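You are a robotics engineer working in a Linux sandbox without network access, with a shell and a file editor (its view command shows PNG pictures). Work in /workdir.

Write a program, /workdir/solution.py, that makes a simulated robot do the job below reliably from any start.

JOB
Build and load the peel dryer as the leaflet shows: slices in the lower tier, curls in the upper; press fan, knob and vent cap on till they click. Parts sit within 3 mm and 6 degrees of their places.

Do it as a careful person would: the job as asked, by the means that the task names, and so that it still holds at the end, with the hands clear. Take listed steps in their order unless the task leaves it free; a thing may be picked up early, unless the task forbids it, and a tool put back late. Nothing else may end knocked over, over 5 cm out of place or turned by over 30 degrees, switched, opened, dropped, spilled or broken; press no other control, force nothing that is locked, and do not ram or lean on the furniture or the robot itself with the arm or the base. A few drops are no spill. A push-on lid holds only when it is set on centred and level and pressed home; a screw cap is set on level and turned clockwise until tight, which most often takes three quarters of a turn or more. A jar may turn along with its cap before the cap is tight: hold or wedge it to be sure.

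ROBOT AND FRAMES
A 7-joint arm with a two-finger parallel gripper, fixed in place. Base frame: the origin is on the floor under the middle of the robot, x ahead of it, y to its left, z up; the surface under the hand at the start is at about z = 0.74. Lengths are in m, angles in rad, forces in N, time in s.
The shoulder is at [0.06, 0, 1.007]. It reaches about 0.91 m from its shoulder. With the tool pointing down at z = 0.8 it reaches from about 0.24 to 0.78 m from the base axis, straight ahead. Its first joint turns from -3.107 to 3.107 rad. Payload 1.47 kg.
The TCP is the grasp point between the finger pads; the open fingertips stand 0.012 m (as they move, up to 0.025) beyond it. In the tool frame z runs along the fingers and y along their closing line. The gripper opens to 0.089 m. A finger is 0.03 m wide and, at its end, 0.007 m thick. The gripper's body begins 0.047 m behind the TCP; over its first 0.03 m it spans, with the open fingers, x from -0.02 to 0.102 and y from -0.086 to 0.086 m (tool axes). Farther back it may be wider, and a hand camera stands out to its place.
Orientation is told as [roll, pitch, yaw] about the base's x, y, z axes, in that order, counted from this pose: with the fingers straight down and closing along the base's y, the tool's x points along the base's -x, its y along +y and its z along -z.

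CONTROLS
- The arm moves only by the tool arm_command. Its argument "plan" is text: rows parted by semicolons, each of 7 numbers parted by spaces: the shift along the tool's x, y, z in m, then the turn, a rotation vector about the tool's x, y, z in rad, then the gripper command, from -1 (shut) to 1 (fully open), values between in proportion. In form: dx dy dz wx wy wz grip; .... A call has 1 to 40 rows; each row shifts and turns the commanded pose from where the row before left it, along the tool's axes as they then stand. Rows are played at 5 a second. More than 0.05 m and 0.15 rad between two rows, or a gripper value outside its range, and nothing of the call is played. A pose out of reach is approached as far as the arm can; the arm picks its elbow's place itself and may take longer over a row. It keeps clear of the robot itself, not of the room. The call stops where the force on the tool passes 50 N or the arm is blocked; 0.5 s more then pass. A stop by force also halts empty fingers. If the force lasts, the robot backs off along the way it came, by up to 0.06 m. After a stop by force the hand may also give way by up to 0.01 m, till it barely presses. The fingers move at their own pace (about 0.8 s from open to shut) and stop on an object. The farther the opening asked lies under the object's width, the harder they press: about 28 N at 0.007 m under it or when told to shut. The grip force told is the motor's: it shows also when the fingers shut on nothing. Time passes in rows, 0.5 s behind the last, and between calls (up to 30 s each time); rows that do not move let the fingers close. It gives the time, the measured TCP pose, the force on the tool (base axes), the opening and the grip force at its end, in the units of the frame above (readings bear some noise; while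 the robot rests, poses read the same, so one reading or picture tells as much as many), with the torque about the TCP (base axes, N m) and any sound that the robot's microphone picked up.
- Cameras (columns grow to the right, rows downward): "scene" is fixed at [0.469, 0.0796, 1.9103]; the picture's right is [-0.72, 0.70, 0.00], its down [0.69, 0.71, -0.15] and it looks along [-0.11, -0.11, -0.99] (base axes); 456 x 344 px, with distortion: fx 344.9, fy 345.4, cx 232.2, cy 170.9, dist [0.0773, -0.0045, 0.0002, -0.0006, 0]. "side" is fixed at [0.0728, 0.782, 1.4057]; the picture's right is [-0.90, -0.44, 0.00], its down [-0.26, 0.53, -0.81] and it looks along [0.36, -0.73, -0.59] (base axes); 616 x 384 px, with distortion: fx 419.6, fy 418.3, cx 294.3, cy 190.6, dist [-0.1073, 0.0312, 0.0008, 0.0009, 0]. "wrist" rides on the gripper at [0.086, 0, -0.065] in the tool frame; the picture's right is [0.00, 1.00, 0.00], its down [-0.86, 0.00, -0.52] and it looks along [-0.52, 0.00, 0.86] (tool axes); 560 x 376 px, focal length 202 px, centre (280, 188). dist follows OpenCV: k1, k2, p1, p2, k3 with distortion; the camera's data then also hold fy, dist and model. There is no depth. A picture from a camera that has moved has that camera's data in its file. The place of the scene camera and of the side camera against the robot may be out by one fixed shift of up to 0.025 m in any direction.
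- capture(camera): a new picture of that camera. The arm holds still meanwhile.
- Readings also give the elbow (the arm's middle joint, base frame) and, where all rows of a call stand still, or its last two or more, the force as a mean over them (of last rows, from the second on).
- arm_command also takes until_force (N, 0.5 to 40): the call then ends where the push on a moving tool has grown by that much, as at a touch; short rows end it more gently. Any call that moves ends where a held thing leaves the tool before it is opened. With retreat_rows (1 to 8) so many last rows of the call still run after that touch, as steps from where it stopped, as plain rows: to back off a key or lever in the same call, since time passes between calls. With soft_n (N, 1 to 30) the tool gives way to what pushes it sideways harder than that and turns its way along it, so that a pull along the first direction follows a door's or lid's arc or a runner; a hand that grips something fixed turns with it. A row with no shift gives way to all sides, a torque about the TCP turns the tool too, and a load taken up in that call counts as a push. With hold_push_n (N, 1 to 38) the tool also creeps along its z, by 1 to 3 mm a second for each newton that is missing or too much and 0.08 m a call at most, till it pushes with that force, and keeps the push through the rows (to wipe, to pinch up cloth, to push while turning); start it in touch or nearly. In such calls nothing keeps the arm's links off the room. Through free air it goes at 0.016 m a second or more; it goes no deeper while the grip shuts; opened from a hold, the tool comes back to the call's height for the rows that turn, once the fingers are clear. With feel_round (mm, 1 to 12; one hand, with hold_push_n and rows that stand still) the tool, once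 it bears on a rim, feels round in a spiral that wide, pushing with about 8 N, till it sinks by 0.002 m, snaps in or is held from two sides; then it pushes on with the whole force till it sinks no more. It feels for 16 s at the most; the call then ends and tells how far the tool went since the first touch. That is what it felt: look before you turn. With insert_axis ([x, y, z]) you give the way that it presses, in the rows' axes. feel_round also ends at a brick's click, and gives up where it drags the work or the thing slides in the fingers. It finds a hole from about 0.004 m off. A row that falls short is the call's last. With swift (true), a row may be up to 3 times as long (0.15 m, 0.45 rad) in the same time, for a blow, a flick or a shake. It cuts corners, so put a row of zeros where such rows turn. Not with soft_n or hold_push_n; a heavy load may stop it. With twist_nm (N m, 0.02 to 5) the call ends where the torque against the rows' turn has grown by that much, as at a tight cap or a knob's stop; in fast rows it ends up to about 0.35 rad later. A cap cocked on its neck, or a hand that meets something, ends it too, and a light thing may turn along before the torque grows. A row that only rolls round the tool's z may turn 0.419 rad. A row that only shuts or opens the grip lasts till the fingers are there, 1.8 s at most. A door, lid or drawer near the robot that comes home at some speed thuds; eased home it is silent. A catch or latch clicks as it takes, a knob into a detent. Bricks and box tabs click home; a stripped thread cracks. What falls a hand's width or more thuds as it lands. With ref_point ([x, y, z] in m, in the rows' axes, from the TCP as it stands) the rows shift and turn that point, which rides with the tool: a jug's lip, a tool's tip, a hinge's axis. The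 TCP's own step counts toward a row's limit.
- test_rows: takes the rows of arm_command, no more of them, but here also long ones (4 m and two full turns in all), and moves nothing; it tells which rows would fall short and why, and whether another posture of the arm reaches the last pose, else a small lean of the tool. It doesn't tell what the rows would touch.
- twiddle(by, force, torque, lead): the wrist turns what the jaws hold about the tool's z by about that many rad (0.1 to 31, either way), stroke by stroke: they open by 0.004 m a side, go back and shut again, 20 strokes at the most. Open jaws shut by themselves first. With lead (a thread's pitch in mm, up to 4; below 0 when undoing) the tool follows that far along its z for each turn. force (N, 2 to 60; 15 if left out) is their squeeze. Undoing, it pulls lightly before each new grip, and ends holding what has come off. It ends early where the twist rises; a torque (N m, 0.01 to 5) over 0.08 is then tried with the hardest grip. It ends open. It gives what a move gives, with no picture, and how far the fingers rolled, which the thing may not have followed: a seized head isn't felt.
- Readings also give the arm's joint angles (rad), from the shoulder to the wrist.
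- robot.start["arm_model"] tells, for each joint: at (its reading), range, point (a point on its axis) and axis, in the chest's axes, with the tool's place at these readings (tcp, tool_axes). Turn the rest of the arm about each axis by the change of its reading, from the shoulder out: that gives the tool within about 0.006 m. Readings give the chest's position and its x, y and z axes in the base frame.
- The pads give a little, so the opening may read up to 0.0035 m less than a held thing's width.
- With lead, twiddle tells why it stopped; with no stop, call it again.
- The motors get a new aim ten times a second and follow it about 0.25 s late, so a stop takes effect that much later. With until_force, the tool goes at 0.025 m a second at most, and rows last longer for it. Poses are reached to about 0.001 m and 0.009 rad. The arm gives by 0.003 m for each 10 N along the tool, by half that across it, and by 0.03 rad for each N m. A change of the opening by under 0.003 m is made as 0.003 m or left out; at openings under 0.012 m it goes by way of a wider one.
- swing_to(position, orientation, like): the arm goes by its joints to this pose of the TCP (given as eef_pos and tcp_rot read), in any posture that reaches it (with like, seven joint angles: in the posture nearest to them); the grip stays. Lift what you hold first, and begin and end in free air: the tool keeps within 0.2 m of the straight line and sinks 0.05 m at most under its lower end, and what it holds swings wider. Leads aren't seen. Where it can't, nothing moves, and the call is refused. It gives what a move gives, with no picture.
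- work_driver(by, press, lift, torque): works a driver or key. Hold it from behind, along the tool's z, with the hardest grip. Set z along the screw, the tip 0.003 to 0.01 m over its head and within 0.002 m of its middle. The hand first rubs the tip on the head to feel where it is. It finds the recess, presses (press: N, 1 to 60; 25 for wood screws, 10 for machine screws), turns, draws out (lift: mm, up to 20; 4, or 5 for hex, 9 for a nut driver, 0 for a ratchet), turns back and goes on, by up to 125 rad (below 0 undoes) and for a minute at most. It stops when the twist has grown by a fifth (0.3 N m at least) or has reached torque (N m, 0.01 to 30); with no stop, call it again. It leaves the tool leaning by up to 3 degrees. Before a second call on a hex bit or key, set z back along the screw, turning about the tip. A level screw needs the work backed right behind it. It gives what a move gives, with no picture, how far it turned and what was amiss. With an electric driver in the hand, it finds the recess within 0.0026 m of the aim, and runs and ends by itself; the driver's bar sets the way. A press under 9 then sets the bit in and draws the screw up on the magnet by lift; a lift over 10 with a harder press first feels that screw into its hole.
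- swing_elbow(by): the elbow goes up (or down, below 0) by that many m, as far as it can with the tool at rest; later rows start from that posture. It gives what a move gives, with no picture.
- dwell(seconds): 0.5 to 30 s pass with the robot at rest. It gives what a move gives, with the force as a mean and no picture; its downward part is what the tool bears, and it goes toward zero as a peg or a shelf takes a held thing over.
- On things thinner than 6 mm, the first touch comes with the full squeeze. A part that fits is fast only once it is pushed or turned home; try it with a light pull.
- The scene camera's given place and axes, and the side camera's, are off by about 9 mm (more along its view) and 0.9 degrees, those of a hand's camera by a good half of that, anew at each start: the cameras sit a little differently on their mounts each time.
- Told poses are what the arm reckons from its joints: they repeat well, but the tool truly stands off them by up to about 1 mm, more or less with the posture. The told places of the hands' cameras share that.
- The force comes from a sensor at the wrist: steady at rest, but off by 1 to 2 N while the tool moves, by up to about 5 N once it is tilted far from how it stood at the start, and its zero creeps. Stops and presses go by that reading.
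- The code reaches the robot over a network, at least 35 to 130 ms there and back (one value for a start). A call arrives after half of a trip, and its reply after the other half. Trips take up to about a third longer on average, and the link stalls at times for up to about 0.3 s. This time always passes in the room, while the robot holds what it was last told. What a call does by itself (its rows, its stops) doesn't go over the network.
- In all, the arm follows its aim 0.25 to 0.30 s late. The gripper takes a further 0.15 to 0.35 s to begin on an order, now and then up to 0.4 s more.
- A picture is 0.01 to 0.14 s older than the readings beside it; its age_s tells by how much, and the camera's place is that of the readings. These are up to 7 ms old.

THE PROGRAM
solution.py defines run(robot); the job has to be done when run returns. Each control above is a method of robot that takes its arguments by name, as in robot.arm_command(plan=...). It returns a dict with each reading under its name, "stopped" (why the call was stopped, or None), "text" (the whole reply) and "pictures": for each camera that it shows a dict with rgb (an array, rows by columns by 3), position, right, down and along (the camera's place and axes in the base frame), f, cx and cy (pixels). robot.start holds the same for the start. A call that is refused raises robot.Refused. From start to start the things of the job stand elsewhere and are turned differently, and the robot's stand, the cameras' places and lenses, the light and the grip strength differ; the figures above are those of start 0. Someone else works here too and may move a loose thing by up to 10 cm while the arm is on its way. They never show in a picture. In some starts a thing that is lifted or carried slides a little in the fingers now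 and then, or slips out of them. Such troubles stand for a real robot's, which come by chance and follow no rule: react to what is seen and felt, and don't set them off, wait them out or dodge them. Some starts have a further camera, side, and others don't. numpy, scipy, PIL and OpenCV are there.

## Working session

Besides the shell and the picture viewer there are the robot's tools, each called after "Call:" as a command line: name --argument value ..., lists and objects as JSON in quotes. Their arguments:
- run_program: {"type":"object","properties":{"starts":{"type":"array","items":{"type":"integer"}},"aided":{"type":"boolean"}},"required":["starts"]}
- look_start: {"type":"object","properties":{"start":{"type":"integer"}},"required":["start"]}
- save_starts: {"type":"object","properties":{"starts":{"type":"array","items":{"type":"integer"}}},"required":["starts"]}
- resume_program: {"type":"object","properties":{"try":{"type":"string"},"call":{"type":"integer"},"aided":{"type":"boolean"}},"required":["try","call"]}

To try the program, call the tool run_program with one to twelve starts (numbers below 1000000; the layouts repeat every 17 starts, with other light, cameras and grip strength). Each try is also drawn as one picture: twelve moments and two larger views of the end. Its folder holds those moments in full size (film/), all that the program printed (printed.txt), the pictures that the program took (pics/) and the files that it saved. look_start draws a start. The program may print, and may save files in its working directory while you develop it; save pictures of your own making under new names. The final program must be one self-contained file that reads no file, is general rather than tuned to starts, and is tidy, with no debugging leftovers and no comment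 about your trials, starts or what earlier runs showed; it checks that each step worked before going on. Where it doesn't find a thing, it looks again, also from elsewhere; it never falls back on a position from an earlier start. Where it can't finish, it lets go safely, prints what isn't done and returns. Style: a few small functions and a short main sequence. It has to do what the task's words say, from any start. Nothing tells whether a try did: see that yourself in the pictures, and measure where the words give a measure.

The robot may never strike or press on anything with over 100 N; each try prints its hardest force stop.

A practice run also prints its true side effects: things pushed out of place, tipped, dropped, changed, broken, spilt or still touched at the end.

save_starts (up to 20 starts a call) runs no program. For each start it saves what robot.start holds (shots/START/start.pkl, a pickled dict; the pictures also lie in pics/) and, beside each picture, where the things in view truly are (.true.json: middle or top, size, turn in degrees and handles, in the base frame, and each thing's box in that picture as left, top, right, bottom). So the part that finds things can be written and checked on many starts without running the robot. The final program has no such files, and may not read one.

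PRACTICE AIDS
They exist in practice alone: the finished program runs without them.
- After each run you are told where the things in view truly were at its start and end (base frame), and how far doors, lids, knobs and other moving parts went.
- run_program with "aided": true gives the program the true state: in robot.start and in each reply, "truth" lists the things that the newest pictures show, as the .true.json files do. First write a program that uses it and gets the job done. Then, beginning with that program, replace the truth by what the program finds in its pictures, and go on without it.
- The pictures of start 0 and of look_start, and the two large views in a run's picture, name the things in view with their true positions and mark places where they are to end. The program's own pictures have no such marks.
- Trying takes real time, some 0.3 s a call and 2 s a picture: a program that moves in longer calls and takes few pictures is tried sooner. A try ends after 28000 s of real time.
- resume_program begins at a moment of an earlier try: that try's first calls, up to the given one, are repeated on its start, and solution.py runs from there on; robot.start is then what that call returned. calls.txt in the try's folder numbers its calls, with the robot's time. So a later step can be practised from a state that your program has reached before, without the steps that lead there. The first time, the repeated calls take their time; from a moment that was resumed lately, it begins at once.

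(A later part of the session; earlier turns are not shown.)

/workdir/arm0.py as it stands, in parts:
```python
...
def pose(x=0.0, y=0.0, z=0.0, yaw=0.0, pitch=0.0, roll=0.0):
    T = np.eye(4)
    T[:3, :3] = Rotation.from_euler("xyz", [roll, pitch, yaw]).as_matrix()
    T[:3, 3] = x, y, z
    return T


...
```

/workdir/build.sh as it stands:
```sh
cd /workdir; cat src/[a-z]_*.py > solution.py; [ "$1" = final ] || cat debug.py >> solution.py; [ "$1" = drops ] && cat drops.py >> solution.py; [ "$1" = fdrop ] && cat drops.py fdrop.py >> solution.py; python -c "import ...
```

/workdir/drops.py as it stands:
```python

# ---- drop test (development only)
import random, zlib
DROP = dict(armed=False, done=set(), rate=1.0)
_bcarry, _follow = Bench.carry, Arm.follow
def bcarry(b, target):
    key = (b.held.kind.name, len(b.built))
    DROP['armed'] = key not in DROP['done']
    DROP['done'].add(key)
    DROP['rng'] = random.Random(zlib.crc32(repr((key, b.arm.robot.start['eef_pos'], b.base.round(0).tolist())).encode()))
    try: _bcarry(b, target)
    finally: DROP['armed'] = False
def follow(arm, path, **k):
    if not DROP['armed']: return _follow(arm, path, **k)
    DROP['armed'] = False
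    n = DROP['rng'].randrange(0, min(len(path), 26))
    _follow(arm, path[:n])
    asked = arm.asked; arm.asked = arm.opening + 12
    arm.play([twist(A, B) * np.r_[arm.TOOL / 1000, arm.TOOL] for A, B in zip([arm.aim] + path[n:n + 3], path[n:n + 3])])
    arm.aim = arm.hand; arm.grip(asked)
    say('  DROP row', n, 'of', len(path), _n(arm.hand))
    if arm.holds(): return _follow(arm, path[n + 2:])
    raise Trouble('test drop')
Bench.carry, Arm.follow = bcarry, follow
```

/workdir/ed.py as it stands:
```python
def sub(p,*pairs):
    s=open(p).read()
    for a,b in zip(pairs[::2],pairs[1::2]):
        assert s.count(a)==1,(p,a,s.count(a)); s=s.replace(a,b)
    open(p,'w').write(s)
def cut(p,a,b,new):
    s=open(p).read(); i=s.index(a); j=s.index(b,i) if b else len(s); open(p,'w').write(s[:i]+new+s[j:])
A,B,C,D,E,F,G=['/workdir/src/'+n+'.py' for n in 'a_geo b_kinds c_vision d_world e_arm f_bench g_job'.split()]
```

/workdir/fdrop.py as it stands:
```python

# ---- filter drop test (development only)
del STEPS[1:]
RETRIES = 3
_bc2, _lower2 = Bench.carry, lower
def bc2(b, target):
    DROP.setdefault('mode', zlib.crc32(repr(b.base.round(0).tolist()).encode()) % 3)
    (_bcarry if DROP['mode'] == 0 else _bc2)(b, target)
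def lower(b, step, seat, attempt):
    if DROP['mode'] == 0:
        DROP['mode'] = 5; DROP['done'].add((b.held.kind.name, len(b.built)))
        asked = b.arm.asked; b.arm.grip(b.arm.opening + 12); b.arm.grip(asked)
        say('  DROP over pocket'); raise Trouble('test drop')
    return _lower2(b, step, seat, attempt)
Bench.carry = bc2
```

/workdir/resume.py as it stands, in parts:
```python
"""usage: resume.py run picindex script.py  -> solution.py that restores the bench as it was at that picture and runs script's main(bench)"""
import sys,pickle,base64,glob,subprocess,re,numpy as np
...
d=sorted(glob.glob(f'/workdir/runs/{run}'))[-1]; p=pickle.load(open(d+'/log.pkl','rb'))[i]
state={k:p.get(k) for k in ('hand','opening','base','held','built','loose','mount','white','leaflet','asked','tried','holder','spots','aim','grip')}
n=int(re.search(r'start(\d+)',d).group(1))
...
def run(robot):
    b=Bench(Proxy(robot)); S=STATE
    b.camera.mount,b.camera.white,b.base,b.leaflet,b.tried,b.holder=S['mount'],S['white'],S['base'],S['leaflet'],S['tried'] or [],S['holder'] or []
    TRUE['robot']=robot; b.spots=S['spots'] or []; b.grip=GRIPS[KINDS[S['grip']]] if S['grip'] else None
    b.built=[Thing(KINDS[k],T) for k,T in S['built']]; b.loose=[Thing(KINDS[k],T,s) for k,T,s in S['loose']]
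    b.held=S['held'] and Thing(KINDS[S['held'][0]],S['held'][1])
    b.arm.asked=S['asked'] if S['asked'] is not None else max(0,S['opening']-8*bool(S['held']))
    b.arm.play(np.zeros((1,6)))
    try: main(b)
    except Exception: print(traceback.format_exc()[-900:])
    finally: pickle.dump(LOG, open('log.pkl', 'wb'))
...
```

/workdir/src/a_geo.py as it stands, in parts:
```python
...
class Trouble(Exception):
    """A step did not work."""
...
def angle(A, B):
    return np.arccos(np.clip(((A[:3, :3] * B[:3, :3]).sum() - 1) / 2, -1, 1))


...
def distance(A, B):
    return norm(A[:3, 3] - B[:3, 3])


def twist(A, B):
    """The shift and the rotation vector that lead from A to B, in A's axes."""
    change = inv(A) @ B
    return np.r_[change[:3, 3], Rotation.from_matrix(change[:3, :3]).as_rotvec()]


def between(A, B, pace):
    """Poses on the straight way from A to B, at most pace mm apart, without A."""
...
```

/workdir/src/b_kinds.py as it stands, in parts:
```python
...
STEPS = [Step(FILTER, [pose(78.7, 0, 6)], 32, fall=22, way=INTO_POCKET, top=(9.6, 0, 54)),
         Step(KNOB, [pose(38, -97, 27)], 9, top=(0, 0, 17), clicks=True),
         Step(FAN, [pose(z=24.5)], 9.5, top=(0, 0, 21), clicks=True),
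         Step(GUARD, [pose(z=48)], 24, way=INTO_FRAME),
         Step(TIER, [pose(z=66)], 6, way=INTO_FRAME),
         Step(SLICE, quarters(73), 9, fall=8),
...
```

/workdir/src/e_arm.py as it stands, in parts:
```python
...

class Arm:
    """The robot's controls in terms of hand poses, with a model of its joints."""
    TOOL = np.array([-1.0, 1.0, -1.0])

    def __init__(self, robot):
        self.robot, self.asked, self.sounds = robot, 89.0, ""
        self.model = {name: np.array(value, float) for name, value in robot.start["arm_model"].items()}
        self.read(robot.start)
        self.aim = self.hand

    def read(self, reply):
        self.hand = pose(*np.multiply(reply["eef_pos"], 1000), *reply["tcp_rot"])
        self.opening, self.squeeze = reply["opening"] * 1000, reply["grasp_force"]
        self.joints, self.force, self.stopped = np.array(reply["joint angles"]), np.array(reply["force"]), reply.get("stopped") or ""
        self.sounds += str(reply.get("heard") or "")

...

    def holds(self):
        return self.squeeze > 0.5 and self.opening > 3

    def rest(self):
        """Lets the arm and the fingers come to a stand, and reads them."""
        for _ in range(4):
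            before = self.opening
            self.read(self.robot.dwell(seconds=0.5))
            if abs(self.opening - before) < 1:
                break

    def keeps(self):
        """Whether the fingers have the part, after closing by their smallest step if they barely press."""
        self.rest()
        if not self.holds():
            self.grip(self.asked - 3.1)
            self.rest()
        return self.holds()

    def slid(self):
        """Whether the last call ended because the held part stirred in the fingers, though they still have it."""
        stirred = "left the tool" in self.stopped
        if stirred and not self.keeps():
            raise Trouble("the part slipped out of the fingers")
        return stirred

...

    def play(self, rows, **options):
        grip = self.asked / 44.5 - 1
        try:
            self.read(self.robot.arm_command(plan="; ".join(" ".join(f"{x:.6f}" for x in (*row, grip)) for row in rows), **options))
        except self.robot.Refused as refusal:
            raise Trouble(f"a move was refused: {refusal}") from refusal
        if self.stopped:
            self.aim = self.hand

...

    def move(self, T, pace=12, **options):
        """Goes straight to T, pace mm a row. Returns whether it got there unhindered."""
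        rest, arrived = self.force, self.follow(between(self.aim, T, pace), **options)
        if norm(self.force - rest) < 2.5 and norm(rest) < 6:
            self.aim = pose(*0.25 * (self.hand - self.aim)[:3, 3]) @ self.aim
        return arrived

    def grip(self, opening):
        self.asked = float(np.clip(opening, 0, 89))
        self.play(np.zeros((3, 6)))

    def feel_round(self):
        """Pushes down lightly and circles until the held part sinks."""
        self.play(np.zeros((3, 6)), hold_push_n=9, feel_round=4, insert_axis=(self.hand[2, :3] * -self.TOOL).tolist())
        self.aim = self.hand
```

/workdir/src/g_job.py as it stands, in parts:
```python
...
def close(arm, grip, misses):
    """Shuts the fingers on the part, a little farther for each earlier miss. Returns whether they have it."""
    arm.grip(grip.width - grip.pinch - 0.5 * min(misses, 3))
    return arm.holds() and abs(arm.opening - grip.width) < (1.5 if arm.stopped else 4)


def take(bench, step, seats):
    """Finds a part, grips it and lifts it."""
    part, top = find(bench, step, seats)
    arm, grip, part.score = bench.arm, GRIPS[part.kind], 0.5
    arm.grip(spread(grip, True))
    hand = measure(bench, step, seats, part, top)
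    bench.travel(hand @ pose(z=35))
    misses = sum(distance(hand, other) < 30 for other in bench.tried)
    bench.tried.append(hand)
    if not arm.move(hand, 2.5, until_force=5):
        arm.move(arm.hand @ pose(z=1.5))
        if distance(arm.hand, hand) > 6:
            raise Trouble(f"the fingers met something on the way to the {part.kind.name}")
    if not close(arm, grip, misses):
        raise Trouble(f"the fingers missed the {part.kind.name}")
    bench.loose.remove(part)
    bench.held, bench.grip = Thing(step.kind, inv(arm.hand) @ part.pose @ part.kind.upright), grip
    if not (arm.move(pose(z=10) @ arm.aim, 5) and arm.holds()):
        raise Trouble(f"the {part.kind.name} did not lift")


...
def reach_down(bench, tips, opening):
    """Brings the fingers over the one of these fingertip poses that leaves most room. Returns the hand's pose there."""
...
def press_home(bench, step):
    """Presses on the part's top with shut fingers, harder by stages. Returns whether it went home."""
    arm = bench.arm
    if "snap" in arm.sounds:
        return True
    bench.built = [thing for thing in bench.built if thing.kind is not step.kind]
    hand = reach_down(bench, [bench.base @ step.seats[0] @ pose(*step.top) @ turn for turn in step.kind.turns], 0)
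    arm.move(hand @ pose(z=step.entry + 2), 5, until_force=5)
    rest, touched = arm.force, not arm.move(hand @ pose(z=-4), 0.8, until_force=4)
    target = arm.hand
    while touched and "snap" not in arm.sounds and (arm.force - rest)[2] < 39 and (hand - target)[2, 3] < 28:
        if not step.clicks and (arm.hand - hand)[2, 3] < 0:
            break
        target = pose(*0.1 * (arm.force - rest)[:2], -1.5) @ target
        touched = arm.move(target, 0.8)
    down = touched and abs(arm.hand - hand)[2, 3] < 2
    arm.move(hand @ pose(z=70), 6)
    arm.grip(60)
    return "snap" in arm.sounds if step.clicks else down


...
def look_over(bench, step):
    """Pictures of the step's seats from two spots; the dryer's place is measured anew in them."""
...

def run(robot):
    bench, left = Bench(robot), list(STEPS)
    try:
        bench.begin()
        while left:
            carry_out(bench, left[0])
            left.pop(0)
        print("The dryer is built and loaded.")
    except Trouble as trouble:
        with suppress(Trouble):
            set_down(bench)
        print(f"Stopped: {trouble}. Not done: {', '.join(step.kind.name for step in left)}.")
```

```bash
cd /workdir && python - <<'E'
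from ed import *
cut(E, '    def holds(self):', '    def rest(self):', '''    def holds(self, least=0.5):
        return self.squeeze > least and self.opening > 3

''')
sub(E, '''        """Whether the fingers have the part, after closing by their smallest step if they barely press."""
        self.rest()
        if not self.holds():
            self.grip(self.asked - 3.1)
            self.rest()
        return self.holds()
''', '''        """Whether the fingers have the part firmly, after closing by their smallest step if they barely press."""
        self.rest()
        if not self.holds(FIRM):
            self.grip(self.asked - 3.1)
            self.rest()
        return self.holds(FIRM)
''', '''class Arm:
''', '''FIRM = 1.3


class Arm:
''', '''self.play(np.zeros((3, 6)))
''', '''self.play([self.aim] * 3)
''', '''self.play(np.zeros((3, 6)), hold''', '''self.play([self.aim] * 3, hold''')
cut(E, '    def play(self, rows', '    def move(self', '''    def play(self, path, **options):
        """Makes one call that goes through the poses, one a row. Returns whether it ran to its end."""
        rows = [(*twist(A, B) * np.r_[self.TOOL / 1000, self.TOOL], self.asked / 44.5 - 1) for A, B in zip([self.aim] + path, path)]
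        try:
            self.read(self.robot.arm_command(plan="; ".join(" ".join(f"{x:.6f}" for x in row) for row in rows), **options))
        except self.robot.Refused as refusal:
            raise Trouble(f"a move was refused: {refusal}") from refusal
        self.aim = self.hand if self.stopped else path[-1]
        return not self.stopped

    def follow(self, path, **options):
        """Goes through any number of poses. Returns whether it got to the last unhindered."""
        while path:
            part = path[:40]
            if not self.play(part, **options):
                if not self.slid():
                    return False
                part = part[:1 + np.argmin([distance(T, self.hand) + 100 * angle(T, self.hand) for T in part])]
            path = path[len(part):]
        return True

''')
sub(G, '''Returns whether they have it."""
    arm.grip(grip.width - grip.pinch - 0.5 * min(misses, 3))
    return arm.holds() and''', '''Returns whether they have it firmly."""
    arm.grip(grip.width - grip.pinch - 0.5 * min(misses, 3))
    return arm.holds(FIRM) and''',
'''    if not (arm.move(pose(z=10) @ arm.aim, 5) and arm.holds()):''', '''    if not (arm.play(between(arm.aim, pose(z=10) @ arm.aim, 5)) and arm.holds(FIRM)):''',
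'''    target = arm.hand
    while touched''', '''    touch = target = arm.hand
    while touched''',
'''    arm.move(hand @ pose(z=70), 6)
    arm.grip(60)
    return "snap"''', '''    arm.move(touch @ pose(z=2), 2)
    arm.move(hand @ pose(z=70), 6)
    arm.grip(60)
    return "snap"''')
sub('resume.py','b.arm.play(np.zeros((1,6)))','b.arm.play([b.arm.aim])', "b.held=S['held']", "b.footing=S['footing']; b.held=S['held']", "'aim','grip')", "'aim','grip','footing')")
E
grep -n "play" drops.py fdrop.py | head; for s in 150 152; do awk '/^STEP/{p=($2=="cap")} p' runs/042_start$s/log.txt | tail -32 | cut -c1-120; done
```

```text
drops.py:19:    arm.play([twist(A, B) * np.r_[arm.TOOL / 1000, arm.TOOL] for A, B in zip([arm.aim] + path[n:n + 3], path[n:n + 3])])
    pic 217 call 974 t 2129.4 [404.0, 442.2, 945.5, 0.0, -0.2, -138.3]
    held [0.0, -0.0, -0.0] [0.0, 0.1, -0.0] 0.59 open 37.6 27.2 true [-0.0, 0.2, 1.3]
    track lid [0.0, 0.1, -0.1, -0.0, -0.0, -0.0] 0.79
      move (2,) {'until_force': 3} True left [0.2, -0.6, 0.5] F [-0.4, -0.1, 0.6]
      heard None stopped stopped in row 12: the force on the tool changed by as much as was asked; the commanded pose no
      move (0.6,) {'until_force': 3} False left [-0.1, -0.6, -9.8] F [-0.6, -0.2, 0.8]
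      feel [-0.7 -2.3 -5.6]
      move (0.8,) {'until_force': 16} True left [0.0, 0.1, -4.2] F [-4.1, -2.1, 15.2]
    lower 0 True [-0.7, -1.3, 0.2, 0.9, -0.5, 1.0]
  let_go call 979
      grip 47 -> 46.4 0.0
  press_home call 982
      grip 0 -> 0.0 21.2
      move (5,) {'until_force': 5} True left [-0.1, -0.6, -0.3] F [-1.0, 0.1, 0.4]
      heard None stopped stopped in row 18: the force on the tool changed by as much as was asked; the commanded pose no
      move (0.8,) {'until_force': 4} False left [0.0, -0.7, -4.0] F [-0.8, -0.1, 0.9]
      move (0.8,) {} True left [0.1, 0.1, -1.4] F [-0.5, 0.4, 3.0]
      move (0.8,) {} True left [0.1, -0.1, -2.9] F [-1.7, -1.1, 4.8]
      move (0.8,) {} True left [0.0, -0.2, -4.3] F [-1.8, -0.8, 7.2]
      move (0.8,) {} True left [-0.1, -0.4, -5.8] F [-2.5, -1.7, 10.0]
      move (0.8,) {} True left [-0.2, -0.8, -7.2] F [-3.1, -2.8, 13.1]
      move (0.8,) {} True left [-0.3, -1.1, -8.7] F [-2.1, -1.8, 13.9]
      move (0.8,) {} True left [-0.4, -1.3, -10.2] F [-3.1, -2.7, 16.5]
      move (0.8,) {} True left [-0.8, -1.6, -11.6] F [-3.5, -3.0, 18.2]
      move (0.8,) {} True left [-1.0, -1.9, -13.1] F [-3.0, -2.3, 20.3]
      move (0.8,) {} True left [-1.2, -2.2, -14.5] F [-4.0, -3.7, 23.0]
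      move (0.8,) {} True left [-1.5, -2.5, -16.2] F [-3.5, -2.9, 24.2]
      heard snap stopped None [-3.2, -2.8, 25.3] [-0.2, 0.18, 0.03]
      move (0.8,) {} True left [-1.7, -2.5, -16.8] F [-3.2, -2.8, 25.3]
      grip 60 -> 60.5 0.1
  pressed True snap max 25.3
END filter 1.7; fan 0.9; guard 1.9; tier 1.2 2.0; slice 0.5/1.0 1.1/1.1 0.9/0.3 1.4/0.3; curl 155.8/116.2 2.2/1.7 2.0/0.
    pic 118 call 642 t 1165.9 [473.5, -73.6, 1000.9, 0.3, -27.1, 174.4]
    held [0.0, -0.0, -0.0] [-0.1, 0.2, 0.2] 0.6 open 37.2 26.9 true [0.3, -0.9, -0.5]
    track lid [0.2, -1.7, -0.3, 0.0, -0.0, 0.4] 0.78
      move (5,) {'until_force': 4} True left [0.1, -0.6, -0.5] F [-0.6, -0.1, -0.6]
    pic 119 call 645 t 1170.1 [498.3, -75.0, 949.6, 0.3, -27.1, 174.9]
    held [0.0, -0.0, -0.0] [-0.1, 0.1, 0.2] 0.56 open 37.2 27.4 true [1.2, -0.3, -0.7]
    track lid [-0.1, 0.0, -0.0, -0.0, 0.0, 0.3] 0.72
      move (2,) {'until_force': 3} True left [0.2, -0.2, -0.3] F [-0.2, 0.1, -0.4]
      heard None stopped stopped in row 20: the force on the tool changed by as much as was asked; the commanded pose no
      move (0.6,) {'until_force': 3} False left [-0.1, -0.1, -6.1] F [-0.2, 0.0, 0.4]
      move (0.8,) {'until_force': 16} True left [-0.9, 0.2, -6.0] F [-2.3, 0.4, 11.7]
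    lower 0 True [-0.6, 0.7, 2.2, 0.1, -0.0, 0.1]
  let_go call 649
      grip 47 -> 47.1 0.0
  press_home call 652
      grip 0 -> 0.0 22.7
      move (5,) {'until_force': 5} True left [0.3, -0.1, -0.1] F [-0.7, -0.2, -0.6]
      heard None stopped stopped in row 15: the force on the tool changed by as much as was asked; the commanded pose no
      move (0.8,) {'until_force': 4} False left [-0.6, -0.1, -5.4] F [-0.6, 0.1, 0.4]
      move (0.8,) {} True left [0.5, -0.1, -1.4] F [-1.2, 0.1, 2.9]
      move (0.8,) {} True left [0.1, 0.1, -2.8] F [-1.5, 0.1, 4.7]
      move (0.8,) {} True left [-0.1, -0.0, -4.3] F [-1.7, 0.1, 7.6]
      move (0.8,) {} True left [-0.3, -0.1, -5.7] F [-3.4, 0.5, 11.4]
      move (0.8,) {} True left [-0.7, -0.0, -7.1] F [-4.0, 0.5, 13.0]
      move (0.8,) {} True left [-1.2, 0.2, -8.6] F [-5.5, 2.0, 16.7]
      move (0.8,) {} True left [-1.7, 0.3, -10.0] F [-4.5, 0.7, 17.5]
      move (0.8,) {} True left [-2.1, 0.6, -11.3] F [-6.2, 0.7, 20.9]
      heard snap stopped None [-4.2, 2.1, 21.0] [0.05, 0.24, -0.01]
      move (0.8,) {} True left [-2.3, 0.6, -12.1] F [-4.2, 2.1, 21.0]
      grip 60 -> 59.7 0.0
  pressed True snap max 21.0
END filter 0.9; fan 1.0; guard 0.4; tier 1.1 1.8; slice 1.5/0.5 1.5/0.6 0.2/0.9 1.1/1.3; curl 1.6/0.5 3.1/1.3 1.5/1.4 2.
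```

```bash
cd /workdir && python - <<'E'
from ed import *
sub(G, '''def run(robot):''', '''def square_up(bench):
    """Centres the stack, whose joints have play, over the housing: the fingers pinch the cap where it belongs."""
    arm, step = bench.arm, STEPS[-1]
    for _ in range(3):
        look_over(bench, step)
        x, y = (bench.base - bench.footing)[:2, 3]
        if np.hypot(x, y) < 1.3:
            return
        place = (bench.footing @ step.seats[0])[:3, 3]
        hand = reach_down(bench, [pose(*place, yaw=np.arctan2(y, x) + turn) @ pose(z=13) for turn in (-pi / 2, pi / 2)], 52)
        if arm.move(hand, 3, until_force=3):
            arm.grip(34)
            arm.grip(52)
        arm.move(pose(z=70) @ arm.aim, 5)


def run(robot):''', '''            left.pop(0)
''', '''            left.pop(0)
        square_up(bench)
''')
sub('drops.py','arm.play([twist(A, B) * np.r_[arm.TOOL / 1000, arm.TOOL] for A, B in zip([arm.aim] + path[n:n + 3], path[n:n + 3])])','arm.play(path[n:n + 3])')
import glob,re,numpy as np
for k in ('slice','curl'):
    E=[];M=[]
    for f in glob.glob('runs/042_*/log.txt'):
        for m in re.finditer(rf'food {k} \[.*?\] (\[.*?\]) off truth (\[.*?\]) ([\d.]+)',open(f).read()):
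            E.append(eval(m[2])); M.append(np.abs(eval(m[1]))-31)
    E=np.array(E); M=np.array(M); n=np.linalg.norm(E,axis=1)
    print(k,len(E),'mean',E.mean(0).round(2),'std',E.std(0).round(2),'pcts',np.percentile(n,[50,90,99,100]).round(2),'measured outward',M.mean(0).round(2),M.std(0).round(2))
E
grep -n -B7 -A8 "no clear way" runs/042_start158/log.txt | cut -c1-200 | head -30; grep -B8 -m1 "not where" runs/042_start152/log.txt | cut -c1-250;  grep -B7 -m1 "not where" runs/042_start153/log.txt | cut -c1-250; python ev.py 42 | grep -v "^ *sl@[-0-9,a]* 47>[0-9./]* h[0-9./]*$"
```

```text
slice 148 mean [-0.21  0.07] std [0.62 0.55] pcts [0.81 1.17 1.58 1.92] measured outward [-0.12 -0.08] [0.62 0.77]
curl 156 mean [-0.21 -0.07] std [0.69 0.64] pcts [0.9  1.4  1.77 1.87] measured outward [-0.28 -0.08] [0.63 0.7 ]
127-      grip 34 -> 34.5 0.0
128-    grip plan [-2.0, -0.5, 41.2, -0.0, 30.0, -165.0] part [818.6, 288.4, 739.1, 0.0, -0.0, -0.0] cpu 1.7
129-    pic 19 call 139 t 259.7 [794.7, 282.4, 819.0, 0.1, 30.1, -165.0]
130-    grip plan [-2.0, -0.5, 41.2, 0.0, 30.0, -165.0] part [817.7, 287.7, 740.2, 0.0, -0.0, 0.0] cpu 0.8
131-      move (2.5,) {'until_force': 5} True left [0.8, -0.4, 0.1] F [0.1, -1.2, 1.2]
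132-      grip 10.0 -> 17.9 28.2
133-  seat_part call 143
134:   !! travel no clear way
135:   !! seat_part no clear way
136-  recover call 145
137-    rest [620.0, 221.4, 802.1, 0.1, 30.1, -119.8] part tilt 0
138-      drift [-0.9, -0.2, -0.1] [0.01, 0.0, -0.01, -0.0, 0.01, -0.0, 0.0]
139-      heard None stopped stopped in row 26: the force on the tool changed by as much as was asked; the commanded pose now lies on the row's line, as far along as the tool got [0.4, 0.0, 1.1] [-0.0
140-      move (0.6,) {'until_force': 2.5} False left [0.2, 0.2, -11.4] F [0.4, 0.0, 1.1]
141-  let_go call 150
142-      grip 27 -> 26.4 0.1
143-    pic 20 call 156 t 315.3 [622.1, 223.2, 888.2, 0.1, 0.2, 81.6]
    loose [('fan', 591, -310, 748, 0, 0.76), ('curl', 502, -302, 748, 0, 0.76), ('curl', 453, -493, 748, 0, 0.75), ('knob', 652, -400, 755, 0, 0.67)]
      grip 43 -> 42.3 0.1
    grip plan [1.7, -1.0, 32.0, 0.0, 10.0, 150.0] part [652.1, -400.2, 754.5, 0.0, 0.0, -0.0] cpu 0.3
    pic 15 call 104 t 190.9 [647.2, -397.1, 831.7, 0.1, 10.1, 149.8]
    pic 16 call 107 t 195.7 [620.9, -378.2, 910.2, -15.3, -8.6, 27.1]
    pic 17 call 110 t 200.0 [621.0, -378.1, 910.5, 0.0, 17.3, 146.0]
    pic 18 call 113 t 204.2 [620.6, -378.4, 910.2, 14.9, -8.6, -94.7]
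    hunt [652.8, -399.9, 785.2] [('knob', [653.1, -400.1, 740.2, 0.0, -0.0, -0.0], 0.73)] TRUE []
   !! take the knob is not where it seemed
      grip 43 -> 43.1 0.1
    grip plan [0.0, 0.0, 29.8, 0.0, 0.0, 150.0] part [539.5, -214.7, 748.6, 0.0, -0.0, 0.0] cpu 0.1
    pic 15 call 91 t 185.9 [539.6, -214.8, 823.2, 0.0, -0.1, 149.9]
    pic 16 call 94 t 190.7 [540.1, -214.9, 913.2, 0.0, -0.1, 35.4]
    pic 17 call 97 t 195.2 [539.6, -215.2, 912.8, 0.0, -0.1, 155.6]
    pic 18 call 100 t 199.7 [539.7, -214.8, 912.8, 0.0, 0.0, -83.9]
    hunt [539.3, -215.1, 783.1] [('knob', [459.4, -168.2, 748.5, -0.0, -0.0, 0.0], 0.83)] TRUE []
   !! take the knob is not where it seemed
042_start147
     sl@313,-186,a90 47.0>48.3/3.1 h48.3/2.1
     sl@313,-266,a120 47.0>48.3/3.3 h48.3/2.1
     sl@313,-346,a120 47.0>48.3/2.6 h48.3/2.3
     sl@313,-426,a120 47.0>47.9/2.5 h47.9/3.1
042_start148
     sl@363,-236,a135 47.0>48.5/2.4 h48.5/2.3
     sl@363,-316,a120 47.0>48.1/1.9 h48.1/2.2
     sl@363,-396,a120 47.0>48.1/2.6 !s 43.9>43.7/0.2 LOST
     sl@399,-392,a135 47.0>47.7/2.2 h47.7/2.0
     sl@363,-476,a120 47.0>48.1/2.4 h48.1/2.5
042_start149
     sl@495,161,a15 47.0>55.7/0.1 MISS
     sl@552,104,a165 47.0>48.0/3.2 h48.0/2.9
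     sl@496,160,a105 46.5>47.7/4.1 h47.7/4.4
     sl@608,47,a165 !t 47.0>56.3/0.1 MISS
     sl@664,-10,a0 47.0>48.3/3.5 h48.3/3.2
     sl@608,47,a75 46.5>47.7/4.2 h47.7/4.2
     cu@495,50,a6 !t 37.5>46.7/0.2 MISS
     cu@751,52,a0 !t 37.5>46.7/0.1 MISS
042_start150
     sl@424,232,a30 47.0>47.7/3.3 h47.7/3.2
     sl@480,175,a45 47.0>48.0/3.3 h48.0/3.5
     sl@536,119,a15 47.0>47.7/3.5 h47.7/3.3
     sl@593,62,a0 47.0>48.0/2.6 !s 43.9>43.5/0.1 LOST
     sl@294,302,a45 47.0>48.0/3.0 h48.0/2.9
     cu@584,188,a15 !t 37.5>39.2/0.7 !t 34.4>34.4/1.1 31.3>31.2/0.1 LOST
     cu MISS
     cu MISS
     cu MISS
     cu MISS
     cu MISS
     cu MISS
     cu MISS
     cu MISS
     cu MISS
     cu MISS
042_start151
     sl@359,-243,a135 47.0>48.3/2.6 h48.3/2.5
     sl@358,-322,a120 47.0>47.9/2.3 h47.9/1.6
     sl@357,-403,a165 47.0>47.6/2.5 h47.6/1.6
     sl@355,-482,a120 47.0>47.9/2.2 h47.9/2.3
042_start152
     kn@652,-400,a150 MISS
     sl@364,-237,a135 47.0>48.0/3.7 h48.0/3.9
     sl@363,-316,a120 47.0>47.7/3.8 h47.7/3.7
     sl@364,-396,a121 47.0>47.7/3.2 h47.7/2.9
     sl@364,-477,a120 !t 47.0>56.7/0.2 MISS
     sl@362,-478,a30 46.5>47.7/3.1 h47.1/3.1
042_start153
     kn@540,-215,a150 MISS
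     sl@362,-186,a150 47.0>48.0/2.2 h48.0/2.3
     sl@362,-266,a165 47.0>48.0/3.1 h48.0/2.7
     sl@362,-346,a120 47.0>48.0/2.2 h48.0/2.4
     sl@362,-426,a167 47.0>48.0/2.9 h48.0/2.8
042_start154
     sl@423,160,a30 47.0>48.4/2.5 h48.4/2.1
     sl@480,104,a15 47.0>48.4/2.4 h48.0/2.4
     sl@536,47,a165 47.0>48.0/2.5 h48.0/3.0
     sl@593,-9,a0 47.0>48.4/3.0 h48.4/3.5
042_start155
     sl@413,-136,a165 47.0>48.1/2.3 h48.1/2.4
     sl@413,-216,a150 47.0>48.1/2.4 h48.1/2.6
     sl@413,-296,a0 47.0>48.3/3.1 h48.3/3.1
     sl@413,-376,a150 47.0>48.1/2.8 h48.1/2.0
042_start156
     sl@363,-136,a120 47.0>48.0/2.4 h48.0/2.6
     sl@363,-216,a165 47.0>48.0/2.6 h48.0/2.3
     sl@363,-296,a135 47.0>48.5/3.5 h48.5/2.9
     sl@363,-376,a135 47.0>48.5/3.4 h48.5/3.3
042_start157
     sl@456,124,a165 47.0>47.7/3.8 h47.7/3.7
     sl@512,67,a0 !t 47.0>53.6/1.8 MISS
     sl@568,10,a165 47.0>48.1/2.3 h48.1/2.5
     sl@512,66,a90 46.5>48.1/5.3 h48.1/5.4
     sl@624,-47,a0 47.0>48.5/3.7 h48.1/3.6
042_start158
     sl@423,160,a15 !t 47.0>56.8/0.1 MISS
     sl@480,104,a165 !t 47.0>54.0/1.7 MISS
     sl@423,160,a105 46.5>47.2/4.8 h47.2/3.9
     sl@480,103,a75 46.5>47.6/3.3 h47.6/4.4
     sl@537,47,a0 47.0>48.0/3.7 h48.0/3.6
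     sl@593,-9,a0 47.0>48.0/3.1 h48.0/3.1
```

```bash
cd /workdir && cat build.sh && wc -l src/*.py && cat src/e_arm.py
```

```text
cd /workdir; cat src/[a-z]_*.py > solution.py; [ "$1" = final ] || cat debug.py >> solution.py; [ "$1" = drops ] && cat drops.py >> solution.py; [ "$1" = fdrop ] && cat drops.py fdrop.py >> solution.py; python -c "import ast;ast.parse(open('solution.py').read())"
  179 src/a_geo.py
  183 src/b_kinds.py
  199 src/c_vision.py
   32 src/d_world.py
  141 src/e_arm.py
  206 src/f_bench.py
  470 src/g_job.py
 1410 total


# ---------------------------------------------------------------- moving

FIRM = 1.3


class Arm:
    """The robot's controls in terms of hand poses, with a model of its joints."""
    TOOL = np.array([-1.0, 1.0, -1.0])

    def __init__(self, robot):
        self.robot, self.asked, self.sounds = robot, 89.0, ""
        self.model = {name: np.array(value, float) for name, value in robot.start["arm_model"].items()}
        self.read(robot.start)
        self.aim = self.hand

    def read(self, reply):
        self.hand = pose(*np.multiply(reply["eef_pos"], 1000), *reply["tcp_rot"])
        self.opening, self.squeeze = reply["opening"] * 1000, reply["grasp_force"]
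        self.joints, self.force, self.stopped = np.array(reply["joint angles"]), np.array(reply["force"]), reply.get("stopped") or ""
        self.sounds += str(reply.get("heard") or "")

    def forward(self, joints):
        """The hand's pose at these joint angles, and its Jacobian."""
        R, shift, axes, points = np.eye(3), np.array(self.robot.start["chest position"]), [], []
        for axis, point, turn in zip(self.model["axis"], self.model["point"], joints - self.model["at"]):
            axes.append(R @ axis)
            points.append(R @ point + shift)
            R = R @ cv2.Rodrigues(axis * turn)[0]
            shift = points[-1] - R @ point
        T, tcp = np.eye(4), R @ self.model["tcp"] + shift
        T[:3, :3], T[:3, 3] = R @ self.model["tool_axes"].T * self.TOOL, tcp * 1000
        return T, np.c_[np.cross(axes, tcp - points), axes].T

    def joints_for(self, T):
        """Joint angles that reach T with the elbow up and the wrist bent, well within their ranges; None if there are none."""
        joints = np.array([bearing(T), 0.3, 0, 2.0, 0, 0.9, (bearing(T) - np.arctan2(-T[0, 1], T[1, 1])) % (2 * pi) - pi])
        for _ in range(15):
            at, J = self.forward(joints)
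            miss = np.r_[(T - at)[:3, 3] / 1000, cv2.Rodrigues(T[:3, :3] @ at[:3, :3].T)[0][:, 0]]
            if np.abs(miss).max() < 1e-4:
                low, high = self.model["range"].T + [[0.2], [-0.2]]
                low[[1, 3, 5]] = -0.6, 0.68, 0.25 if joints[1] < 0.6 else 0.1
                return joints if ((joints > low) & (joints < high)).all() else None
            J[:, 2] = 0
            step = np.linalg.solve(J.T @ J + 1e-4 * np.eye(7), J.T @ miss)
            joints = joints + step * min(1, 0.5 / np.abs(step).max())
        return None

    def reaches(self, *poses):
        return all(self.joints_for(T) is not None for T in poses)

    def within_reach(self, poses):
        """A list with the first of the poses that can be reached, if there is one."""
        return list(islice(filter(self.reaches, poses), 1))

    def strayed(self):
        """Whether the arm has worked itself into a posture far from the one that joints_for() gives."""
        usual = self.joints_for(self.hand)
        return usual is None or np.abs(usual - self.joints).max() > 1

    def holds(self, least=0.5):
        return self.squeeze > least and self.opening > 3

    def rest(self):
        """Lets the arm and the fingers come to a stand, and reads them."""
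        for _ in range(4):
            before = self.opening
            self.read(self.robot.dwell(seconds=0.5))
            if abs(self.opening - before) < 1:
                break

    def keeps(self):
        """Whether the fingers have the part firmly, after closing by their smallest step if they barely press."""
        self.rest()
        if not self.holds(FIRM):
            self.grip(self.asked - 3.1)
            self.rest()
        return self.holds(FIRM)

    def slid(self):
        """Whether the last call ended because the held part stirred in the fingers, though they still have it."""
        stirred = "left the tool" in self.stopped
        if stirred and not self.keeps():
            raise Trouble("the part slipped out of the fingers")
        return stirred

    def arc(self, start, end, pace):
        """The poses that the hand passes on its way by the joints, about pace mm apart."""
        a, b = self.joints if start is self.hand else self.joints_for(start), self.joints_for(end)
        return [self.forward(joints)[0] for joints in np.linspace(a, b, int(max(distance(start, end), 220 * np.abs(b - a).max()) / pace) + 3)]

    def swing(self, T):
        try:
            self.read(self.robot.swing_to(position=(T[:3, 3] / 1000).tolist(), orientation=numbers(T)[3:].tolist(),
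                                          like=self.joints_for(T).tolist()))
            self.aim = self.hand if self.stopped else T
        except self.robot.Refused:
            self.follow(self.arc(self.hand, T, 20)[1:])
        if self.slid():
            self.move(T)
        if self.stopped:
            raise Trouble(f"the arm was stopped: {self.stopped}")

    def play(self, path, **options):
        """Makes one call that goes through the poses, one a row. Returns whether it ran to its end."""
        rows = [(*twist(A, B) * np.r_[self.TOOL / 1000, self.TOOL], self.asked / 44.5 - 1) for A, B in zip([self.aim] + path, path)]
        try:
            self.read(self.robot.arm_command(plan="; ".join(" ".join(f"{x:.6f}" for x in row) for row in rows), **options))
        except self.robot.Refused as refusal:
            raise Trouble(f"a move was refused: {refusal}") from refusal
        self.aim = self.hand if self.stopped else path[-1]
        return not self.stopped

    def follow(self, path, **options):
        """Goes through any number of poses. Returns whether it got to the last unhindered."""
        while path:
            part = path[:40]
            if not self.play(part, **options):
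                if not self.slid():
                    return False
                part = part[:1 + np.argmin([distance(T, self.hand) + 100 * angle(T, self.hand) for T in part])]
            path = path[len(part):]
        return True

    def move(self, T, pace=12, **options):
        """Goes straight to T, pace mm a row. Returns whether it got there unhindered."""
        rest, arrived = self.force, self.follow(between(self.aim, T, pace), **options)
        if norm(self.force - rest) < 2.5 and norm(rest) < 6:
            self.aim = pose(*0.25 * (self.hand - self.aim)[:3, 3]) @ self.aim
        return arrived

    def grip(self, opening):
        self.asked = float(np.clip(opening, 0, 89))
        self.play([self.aim] * 3)

    def feel_round(self):
        """Pushes down lightly and circles until the held part sinks."""
        self.play([self.aim] * 3, hold_push_n=9, feel_round=4, insert_axis=(self.hand[2, :3] * -self.TOOL).tolist())
        self.aim = self.hand
```

```bash
cd /workdir && cat src/f_bench.py
```

```text
# ---------------------------------------------------------------- the bench

class Bench:
    """What is known of the bench: the dryer so far, the loose things, and what the hand holds.

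    base is the dryer's pose as its topmost frame tells it, footing that of the housing itself.
    """
    def __init__(self, robot):
        self.arm, self.camera = Arm(robot), Camera()
        self.base, self.built, self.loose, self.leaflet, self.holder, self.spots = None, [], [], [], [], []
        self.footing, self.held, self.grip, self.tried, self.rounds = None, None, None, [], 0

    def dryer(self, but=None):
        return moved([solid for thing in self.built if thing is not but for solid in thing.solids()], self.base) if self.built else []

    def obstacles(self, but=None):
        return self.dryer() + self.leaflet + self.holder + [solid for thing in self.loose if thing is not but for solid in thing.solids()]

    def look(self):
        self.arm.rest()
        picture = self.arm.robot.capture(camera="wrist")["pictures"]["wrist"]
        near = hand_solids(self.arm.opening) + (self.held.solids() if self.held else [])
        return View(self.camera, picture, self.arm.hand, moved(near, self.arm.hand) + self.leaflet)

    def bulk(self):
        """Points on the hand and on what it holds."""
        held = [apply(self.held.pose, self.held.kind.bounds * [k, k, 1]) for k in (1, 0.65, 0.3)] if self.held else []
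        return np.vstack([hand_points(self.arm.opening), *held])

    def travel(self, target):
        """Swings to the target by the lowest route that keeps clear of everything known."""
        arm, points, solids = self.arm, self.bulk(), self.obstacles() + [box(-2000, 2000, -2000, 2000, 0, TABLE + 8)]

        def raised(T, height):
            return arm.within_reach(pose(-back * np.cos(bearing(T)), -back * np.sin(bearing(T)), max(height - T[2, 3], 0)) @ T
                                    for back in (0, 40, -40, 80, -80, 120, -120, 180, 240))

        def room(route):
            return min(clearance(apply(T, points), solids) for A, B in zip([arm.hand] + route, route) for T in arm.arc(A, B, 20)[1:])

        if not arm.reaches(target):
            raise Trouble("out of reach")
        if arm.strayed() and not self.held:
            arm.move(pose(z=max(TABLE + 330 - arm.hand[2, 3], 0)) @ arm.aim)
        wanted, best = min(20, 0.7 * min(clearance(apply(T, points), solids) for T in (arm.hand, target))), None
        for height in (0, TABLE + 150, TABLE + 220, TABLE + 290, TABLE + 360):
            route = [via for T in (arm.hand, target) if T[2, 3] < height for via in raised(T, height)] + [target]
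            best = max(best or (-np.inf,), (room(route), route), key=lambda option: option[0])
            if best[0] >= wanted:
                break
        if best[0] < min(wanted, 3):
            raise Trouble("no clear way")
        for T in best[1]:
            arm.swing(T)

    def carry(self, target):
        """Takes the held part to the target steadily, by the way on which it hangs lowest, so that it cannot fall far."""
        arm, points, solids = self.arm, self.bulk(), self.obstacles()
        arc = arm.arc(arm.hand, target, 15) if arm.reaches(target) else []
        aside = np.cross([0, 0, 1], (target - arm.hand)[:3, 3]) / (apart(target, arm.hand) + 100)

        def lowest(T):
            at = apply(T, points)
            rises = TABLE + np.arange(21, 300, 5) - at[:, 2].min()
            return T[2, 3] + next((rise for rise in rises if clearance(at + [0, 0, rise], solids) > 9), np.inf)

        def way(bow):
            path = [pose(*aside * bow * sin(pi * k / (len(arc) - 1))) @ T for k, T in enumerate(arc)]
            heights = [lowest(T) for T in path[:-1]] + [max(lowest(target), target[2, 3])]
            for T, height in zip(path, minimum_filter1d(maximum_filter1d(heights, 9), 7)):
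                T[2, 3] = height
            return np.mean(heights) + 0.02 * abs(bow), path

        ways = [way(bow) for bow in (0, 60, -60, 120, -120, 190, -190) if arc]
        path = cheapest(ways, lambda path, _: 0 if arm.reaches(*path[1:]) else np.inf)[1]
        route = path + [target] if path else [pose(z=40) @ arm.aim]
        arm.follow([T for A, B in zip([arm.aim] + route, route) for T in between(A, B, 20)])
        self.travel(target)

    def look_from(self, poses):
        views = []
        for T in poses:
            try:
                self.travel(T)
                views.append(self.look())
            except Trouble:
                continue
        return views

    def overviews(self, azimuth):
        """Pictures of the whole bench, from other spots in each round."""
        shift, self.rounds = (0, 9, -9)[self.rounds % 3], self.rounds + 1
        spots = [(-32, 440, 0), (-26, 620, 35), (0, 540, 35), (26, 620, 35), (32, 440, 0)]
        return self.look_from(pose(yaw=azimuth + radians(turn + shift)) @ pose(reach, 0, TABLE + 320 + abs(3 * shift), pitch=radians(lean), yaw=pi)
                              for turn, reach, lean in spots)

    def refresh(self, views, span, kinds=LOOSE, least=SURE):
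        """Brings the list of loose things up to date with what these pictures show, searching them for these kinds."""
        views, found = [view.behind(self.dryer()) for view in views], []
        for thing in self.loose:
            showing = [view for view in views if view.shows(thing.kind, thing.pose) > 0.8]
            if showing:
                anew, score = settle(thing.kind, thing.pose, showing, trust=TRUST), likeness(thing.kind, thing.pose, showing, TRUST)
                thing = anew if anew.score > score + 0.04 else Thing(thing.kind, thing.pose, score)
            found.append(thing)
        for view, kind in product(views, [kind for kind in kinds if sum(thing.kind is kind for thing in self.built) < kind.count]):
            for T in view.search(kind, pose(*apply(view.hand, [-50, 0, 0])[:2], TABLE + 8), span):
                known = any(thing.kind is kind and thing.score > 0.7 and apart(thing.pose, T) < 12 for thing in found)
                if not known and apart(T, self.base) > 70 and view.shows(kind, T) > 0.5 and likeness(kind, T, [view]) > 0.15:
                    thing = settle(kind, T, [view] + [other for other in views if other is not view], (0, -8, 7))
                    found += [thing] * bool(thing.score > least)
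        self.loose = distinct(found, FAINT)

    def survey(self, kinds):
        self.refresh(self.overviews(np.arctan2(self.base[1, 3], self.base[0, 3])), 400, kinds, FAINT)

    def hunt(self, kinds, spot):
        """Looks from three sides under a spot for a part that may have come to rest at any height and tilt."""
        x, y, z = spot[:3, 3]
        sides = [[pose(x, y, z, pitch=lean, yaw=bearing(spot) + pi) @ pose(yaw=turn) @ pose(0, 0, 130) for lean in (0, 0.3, 0.6, 0.9)]
                 for turn in (-2.1, 0, 2.1)]
        views = [view.behind(self.dryer()) for view in self.look_from(T for side in sides for T in self.arm.within_reach(side))]
        known = [thing.pose for thing in self.loose if thing.kind in kinds] + [self.base @ thing.pose for thing in self.built if thing.kind in kinds]
        level = [pose(x, y, height) for height in np.arange(TABLE, z + 5, 8)]

        def new(kind, T):
            showing = sum(view.shows(kind, T) > 0.6 for view in views)
            return showing > 1 and all(distance(T, other) > 15 for other in known)

        found = []
        for planes in (level, [T for plane in level[::2] for T in leaning(plane, (0.35, 0.7), 8)]):
            for kind in kinds:
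                starts = [T for plane, view in product(planes, views) for T in view.search(kind, plane, 110) if new(kind, T)]
                starts.sort(key=lambda T: -likeness(kind, T, views))
                found += [thing for thing in (settle(kind, T, views) for T in starts[:6]) if new(kind, thing.pose)]
            if any(thing.score > 0.8 for thing in found):
                break
        for thing in distinct(found)[:1]:
            if thing.kind.period:
                thing.pose = nearest_turn(thing.pose, spot @ inv(thing.kind.upright), thing.kind.period)
            self.loose.append(thing)

    def begin(self):
        """Finds the base, calibrates the camera on it, and finds the leaflet and the parts."""
        start = np.arctan2(self.arm.hand[1, 3], self.arm.hand[0, 3])
        for turn in (0, 0.7, -0.7, 1.4, -1.4):
            first = self.look_from([pose(yaw=start + turn) @ pose(430, 0, TABLE + 390, pitch=radians(15), yaw=pi)])
            found = [settle(BASE, T, first) for view in first for T in view.search(BASE, pose(*view.hand[:2, 3], TABLE), 520)]
            base = max(found, key=lambda thing: thing.score, default=None)
            if base and base.score > 0.65:
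                break
        else:
            raise Trouble("the base was not found")
        x, y, _, _, _, yaw = numbers(base.pose)
        far = self.overviews(np.arctan2(y, x))
        self.find_leaflet(far, pose(x, y, TABLE, yaw=bearing(base.pose)))
        near = self.look_from(pose(x, y, TABLE + height, yaw=bearing(base.pose) + radians(turn)) @ pose(25)
                              for turn, height in ((45, 260), (135, 190), (225, 260), (315, 190)))
        self.base = calibrate(self.camera, near + first + far[::2], pose(x, y, TABLE, yaw=yaw))
        self.built = [Thing(BASE, np.eye(4))]
        self.refresh([view.behind(self.leaflet) for view in first + far], 400)
        self.holder = [solid for thing in self.loose if thing.kind is FILTER for solid in moved(HOLDER, thing.pose)]
        spots = [pose(*(a.pose + b.pose)[:2, 3] / 2, TABLE) for a, b in combinations_with_replacement(self.loose, 2)]
        self.spots = [spot for spot in spots if all(apart(spot, thing.pose) > 50 for thing in self.loose if thing.kind is SLICE)]

    def find_leaflet(self, views, near):
        fits = [fit(LEAFLET, T, views, [20, 20, 2, 0.005, 0.02, 0.1]) for view in views for T in view.search(LEAFLET, near, 450)[:2]]
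        best = max(fits, key=lambda T: likeness(LEAFLET, T, views), default=None)
        if best is not None and likeness(LEAFLET, best, views) > 0.6:
            self.leaflet = moved(LEAFLET.solids, best)

    def track(self, views):
        """Measures anew where the dryer stands, by its topmost frame."""
        top = [thing for thing in self.built if thing.kind in (BASE, TIER, LID)][-1]
        kind, was = top.kind, pose(*self.base[:2, 3], TABLE, yaw=numbers(self.base)[5]) @ top.pose
        views, slack = [view.behind(self.dryer(but=top)) for view in views], [5, 5, 0.7, 0.002, 0.002, 0.05]
        if sum(len(view.trace(kind, was)[0]) for view in views) < 15:
            return
        T = fit(kind, was, views, slack)
        if likeness(kind, T, views, TRUST) < 0.6:
            starts = [nearest_turn(start, was, kind.period) for view in views for start in view.search(kind, was, 120)]
            T = max([T] + [fit(kind, start, views, slack) for start in starts], key=lambda T: likeness(kind, T, views, TRUST))
        if likeness(kind, T, views, TRUST) < 0.4:
            raise Trouble("the dryer is not clearly seen")
        self.base = T @ inv(top.pose)
        if kind is BASE or apart(self.base, self.footing) > 4:
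            self.footing = self.base

    def watch_held(self, view):
        """Measures how the held part sits in the fingers; a slide is believed only where it shows plainly."""
        kind, was, views = self.held.kind, self.held.pose, [view.in_hand(hand_solids(self.arm.opening))]
        if not (self.arm.holds() or self.arm.keeps()):
            raise Trouble(f"the {kind.name} is no longer in the fingers")
        if kind is FILTER:
            return
        turn, tilt = 0.1 * bool(kind.period), 0.01 if kind.radius > 50 else 0.002
        T = fit(kind, was, views, [2, 2, 0.1, tilt, tilt, turn])
        slid = max((fit(kind, pose(z=-drop) @ was, views, [1.5, 1.5, 4, 0.06, 0.06, turn]) for drop in (0, 3, 6, 9)),
                   key=lambda T: support(kind, T, views))
        if apart(T, was) > 2 or support(kind, slid, views) > support(kind, T, views) + (0.03 if kind.radius > 50 else 0.15):
            T = slid
        elif kind.radius < 50:
            T = pose(0.7 * (was - T)[0, 3]) @ T
        self.held = Thing(kind, T, support(kind, T, views))
```

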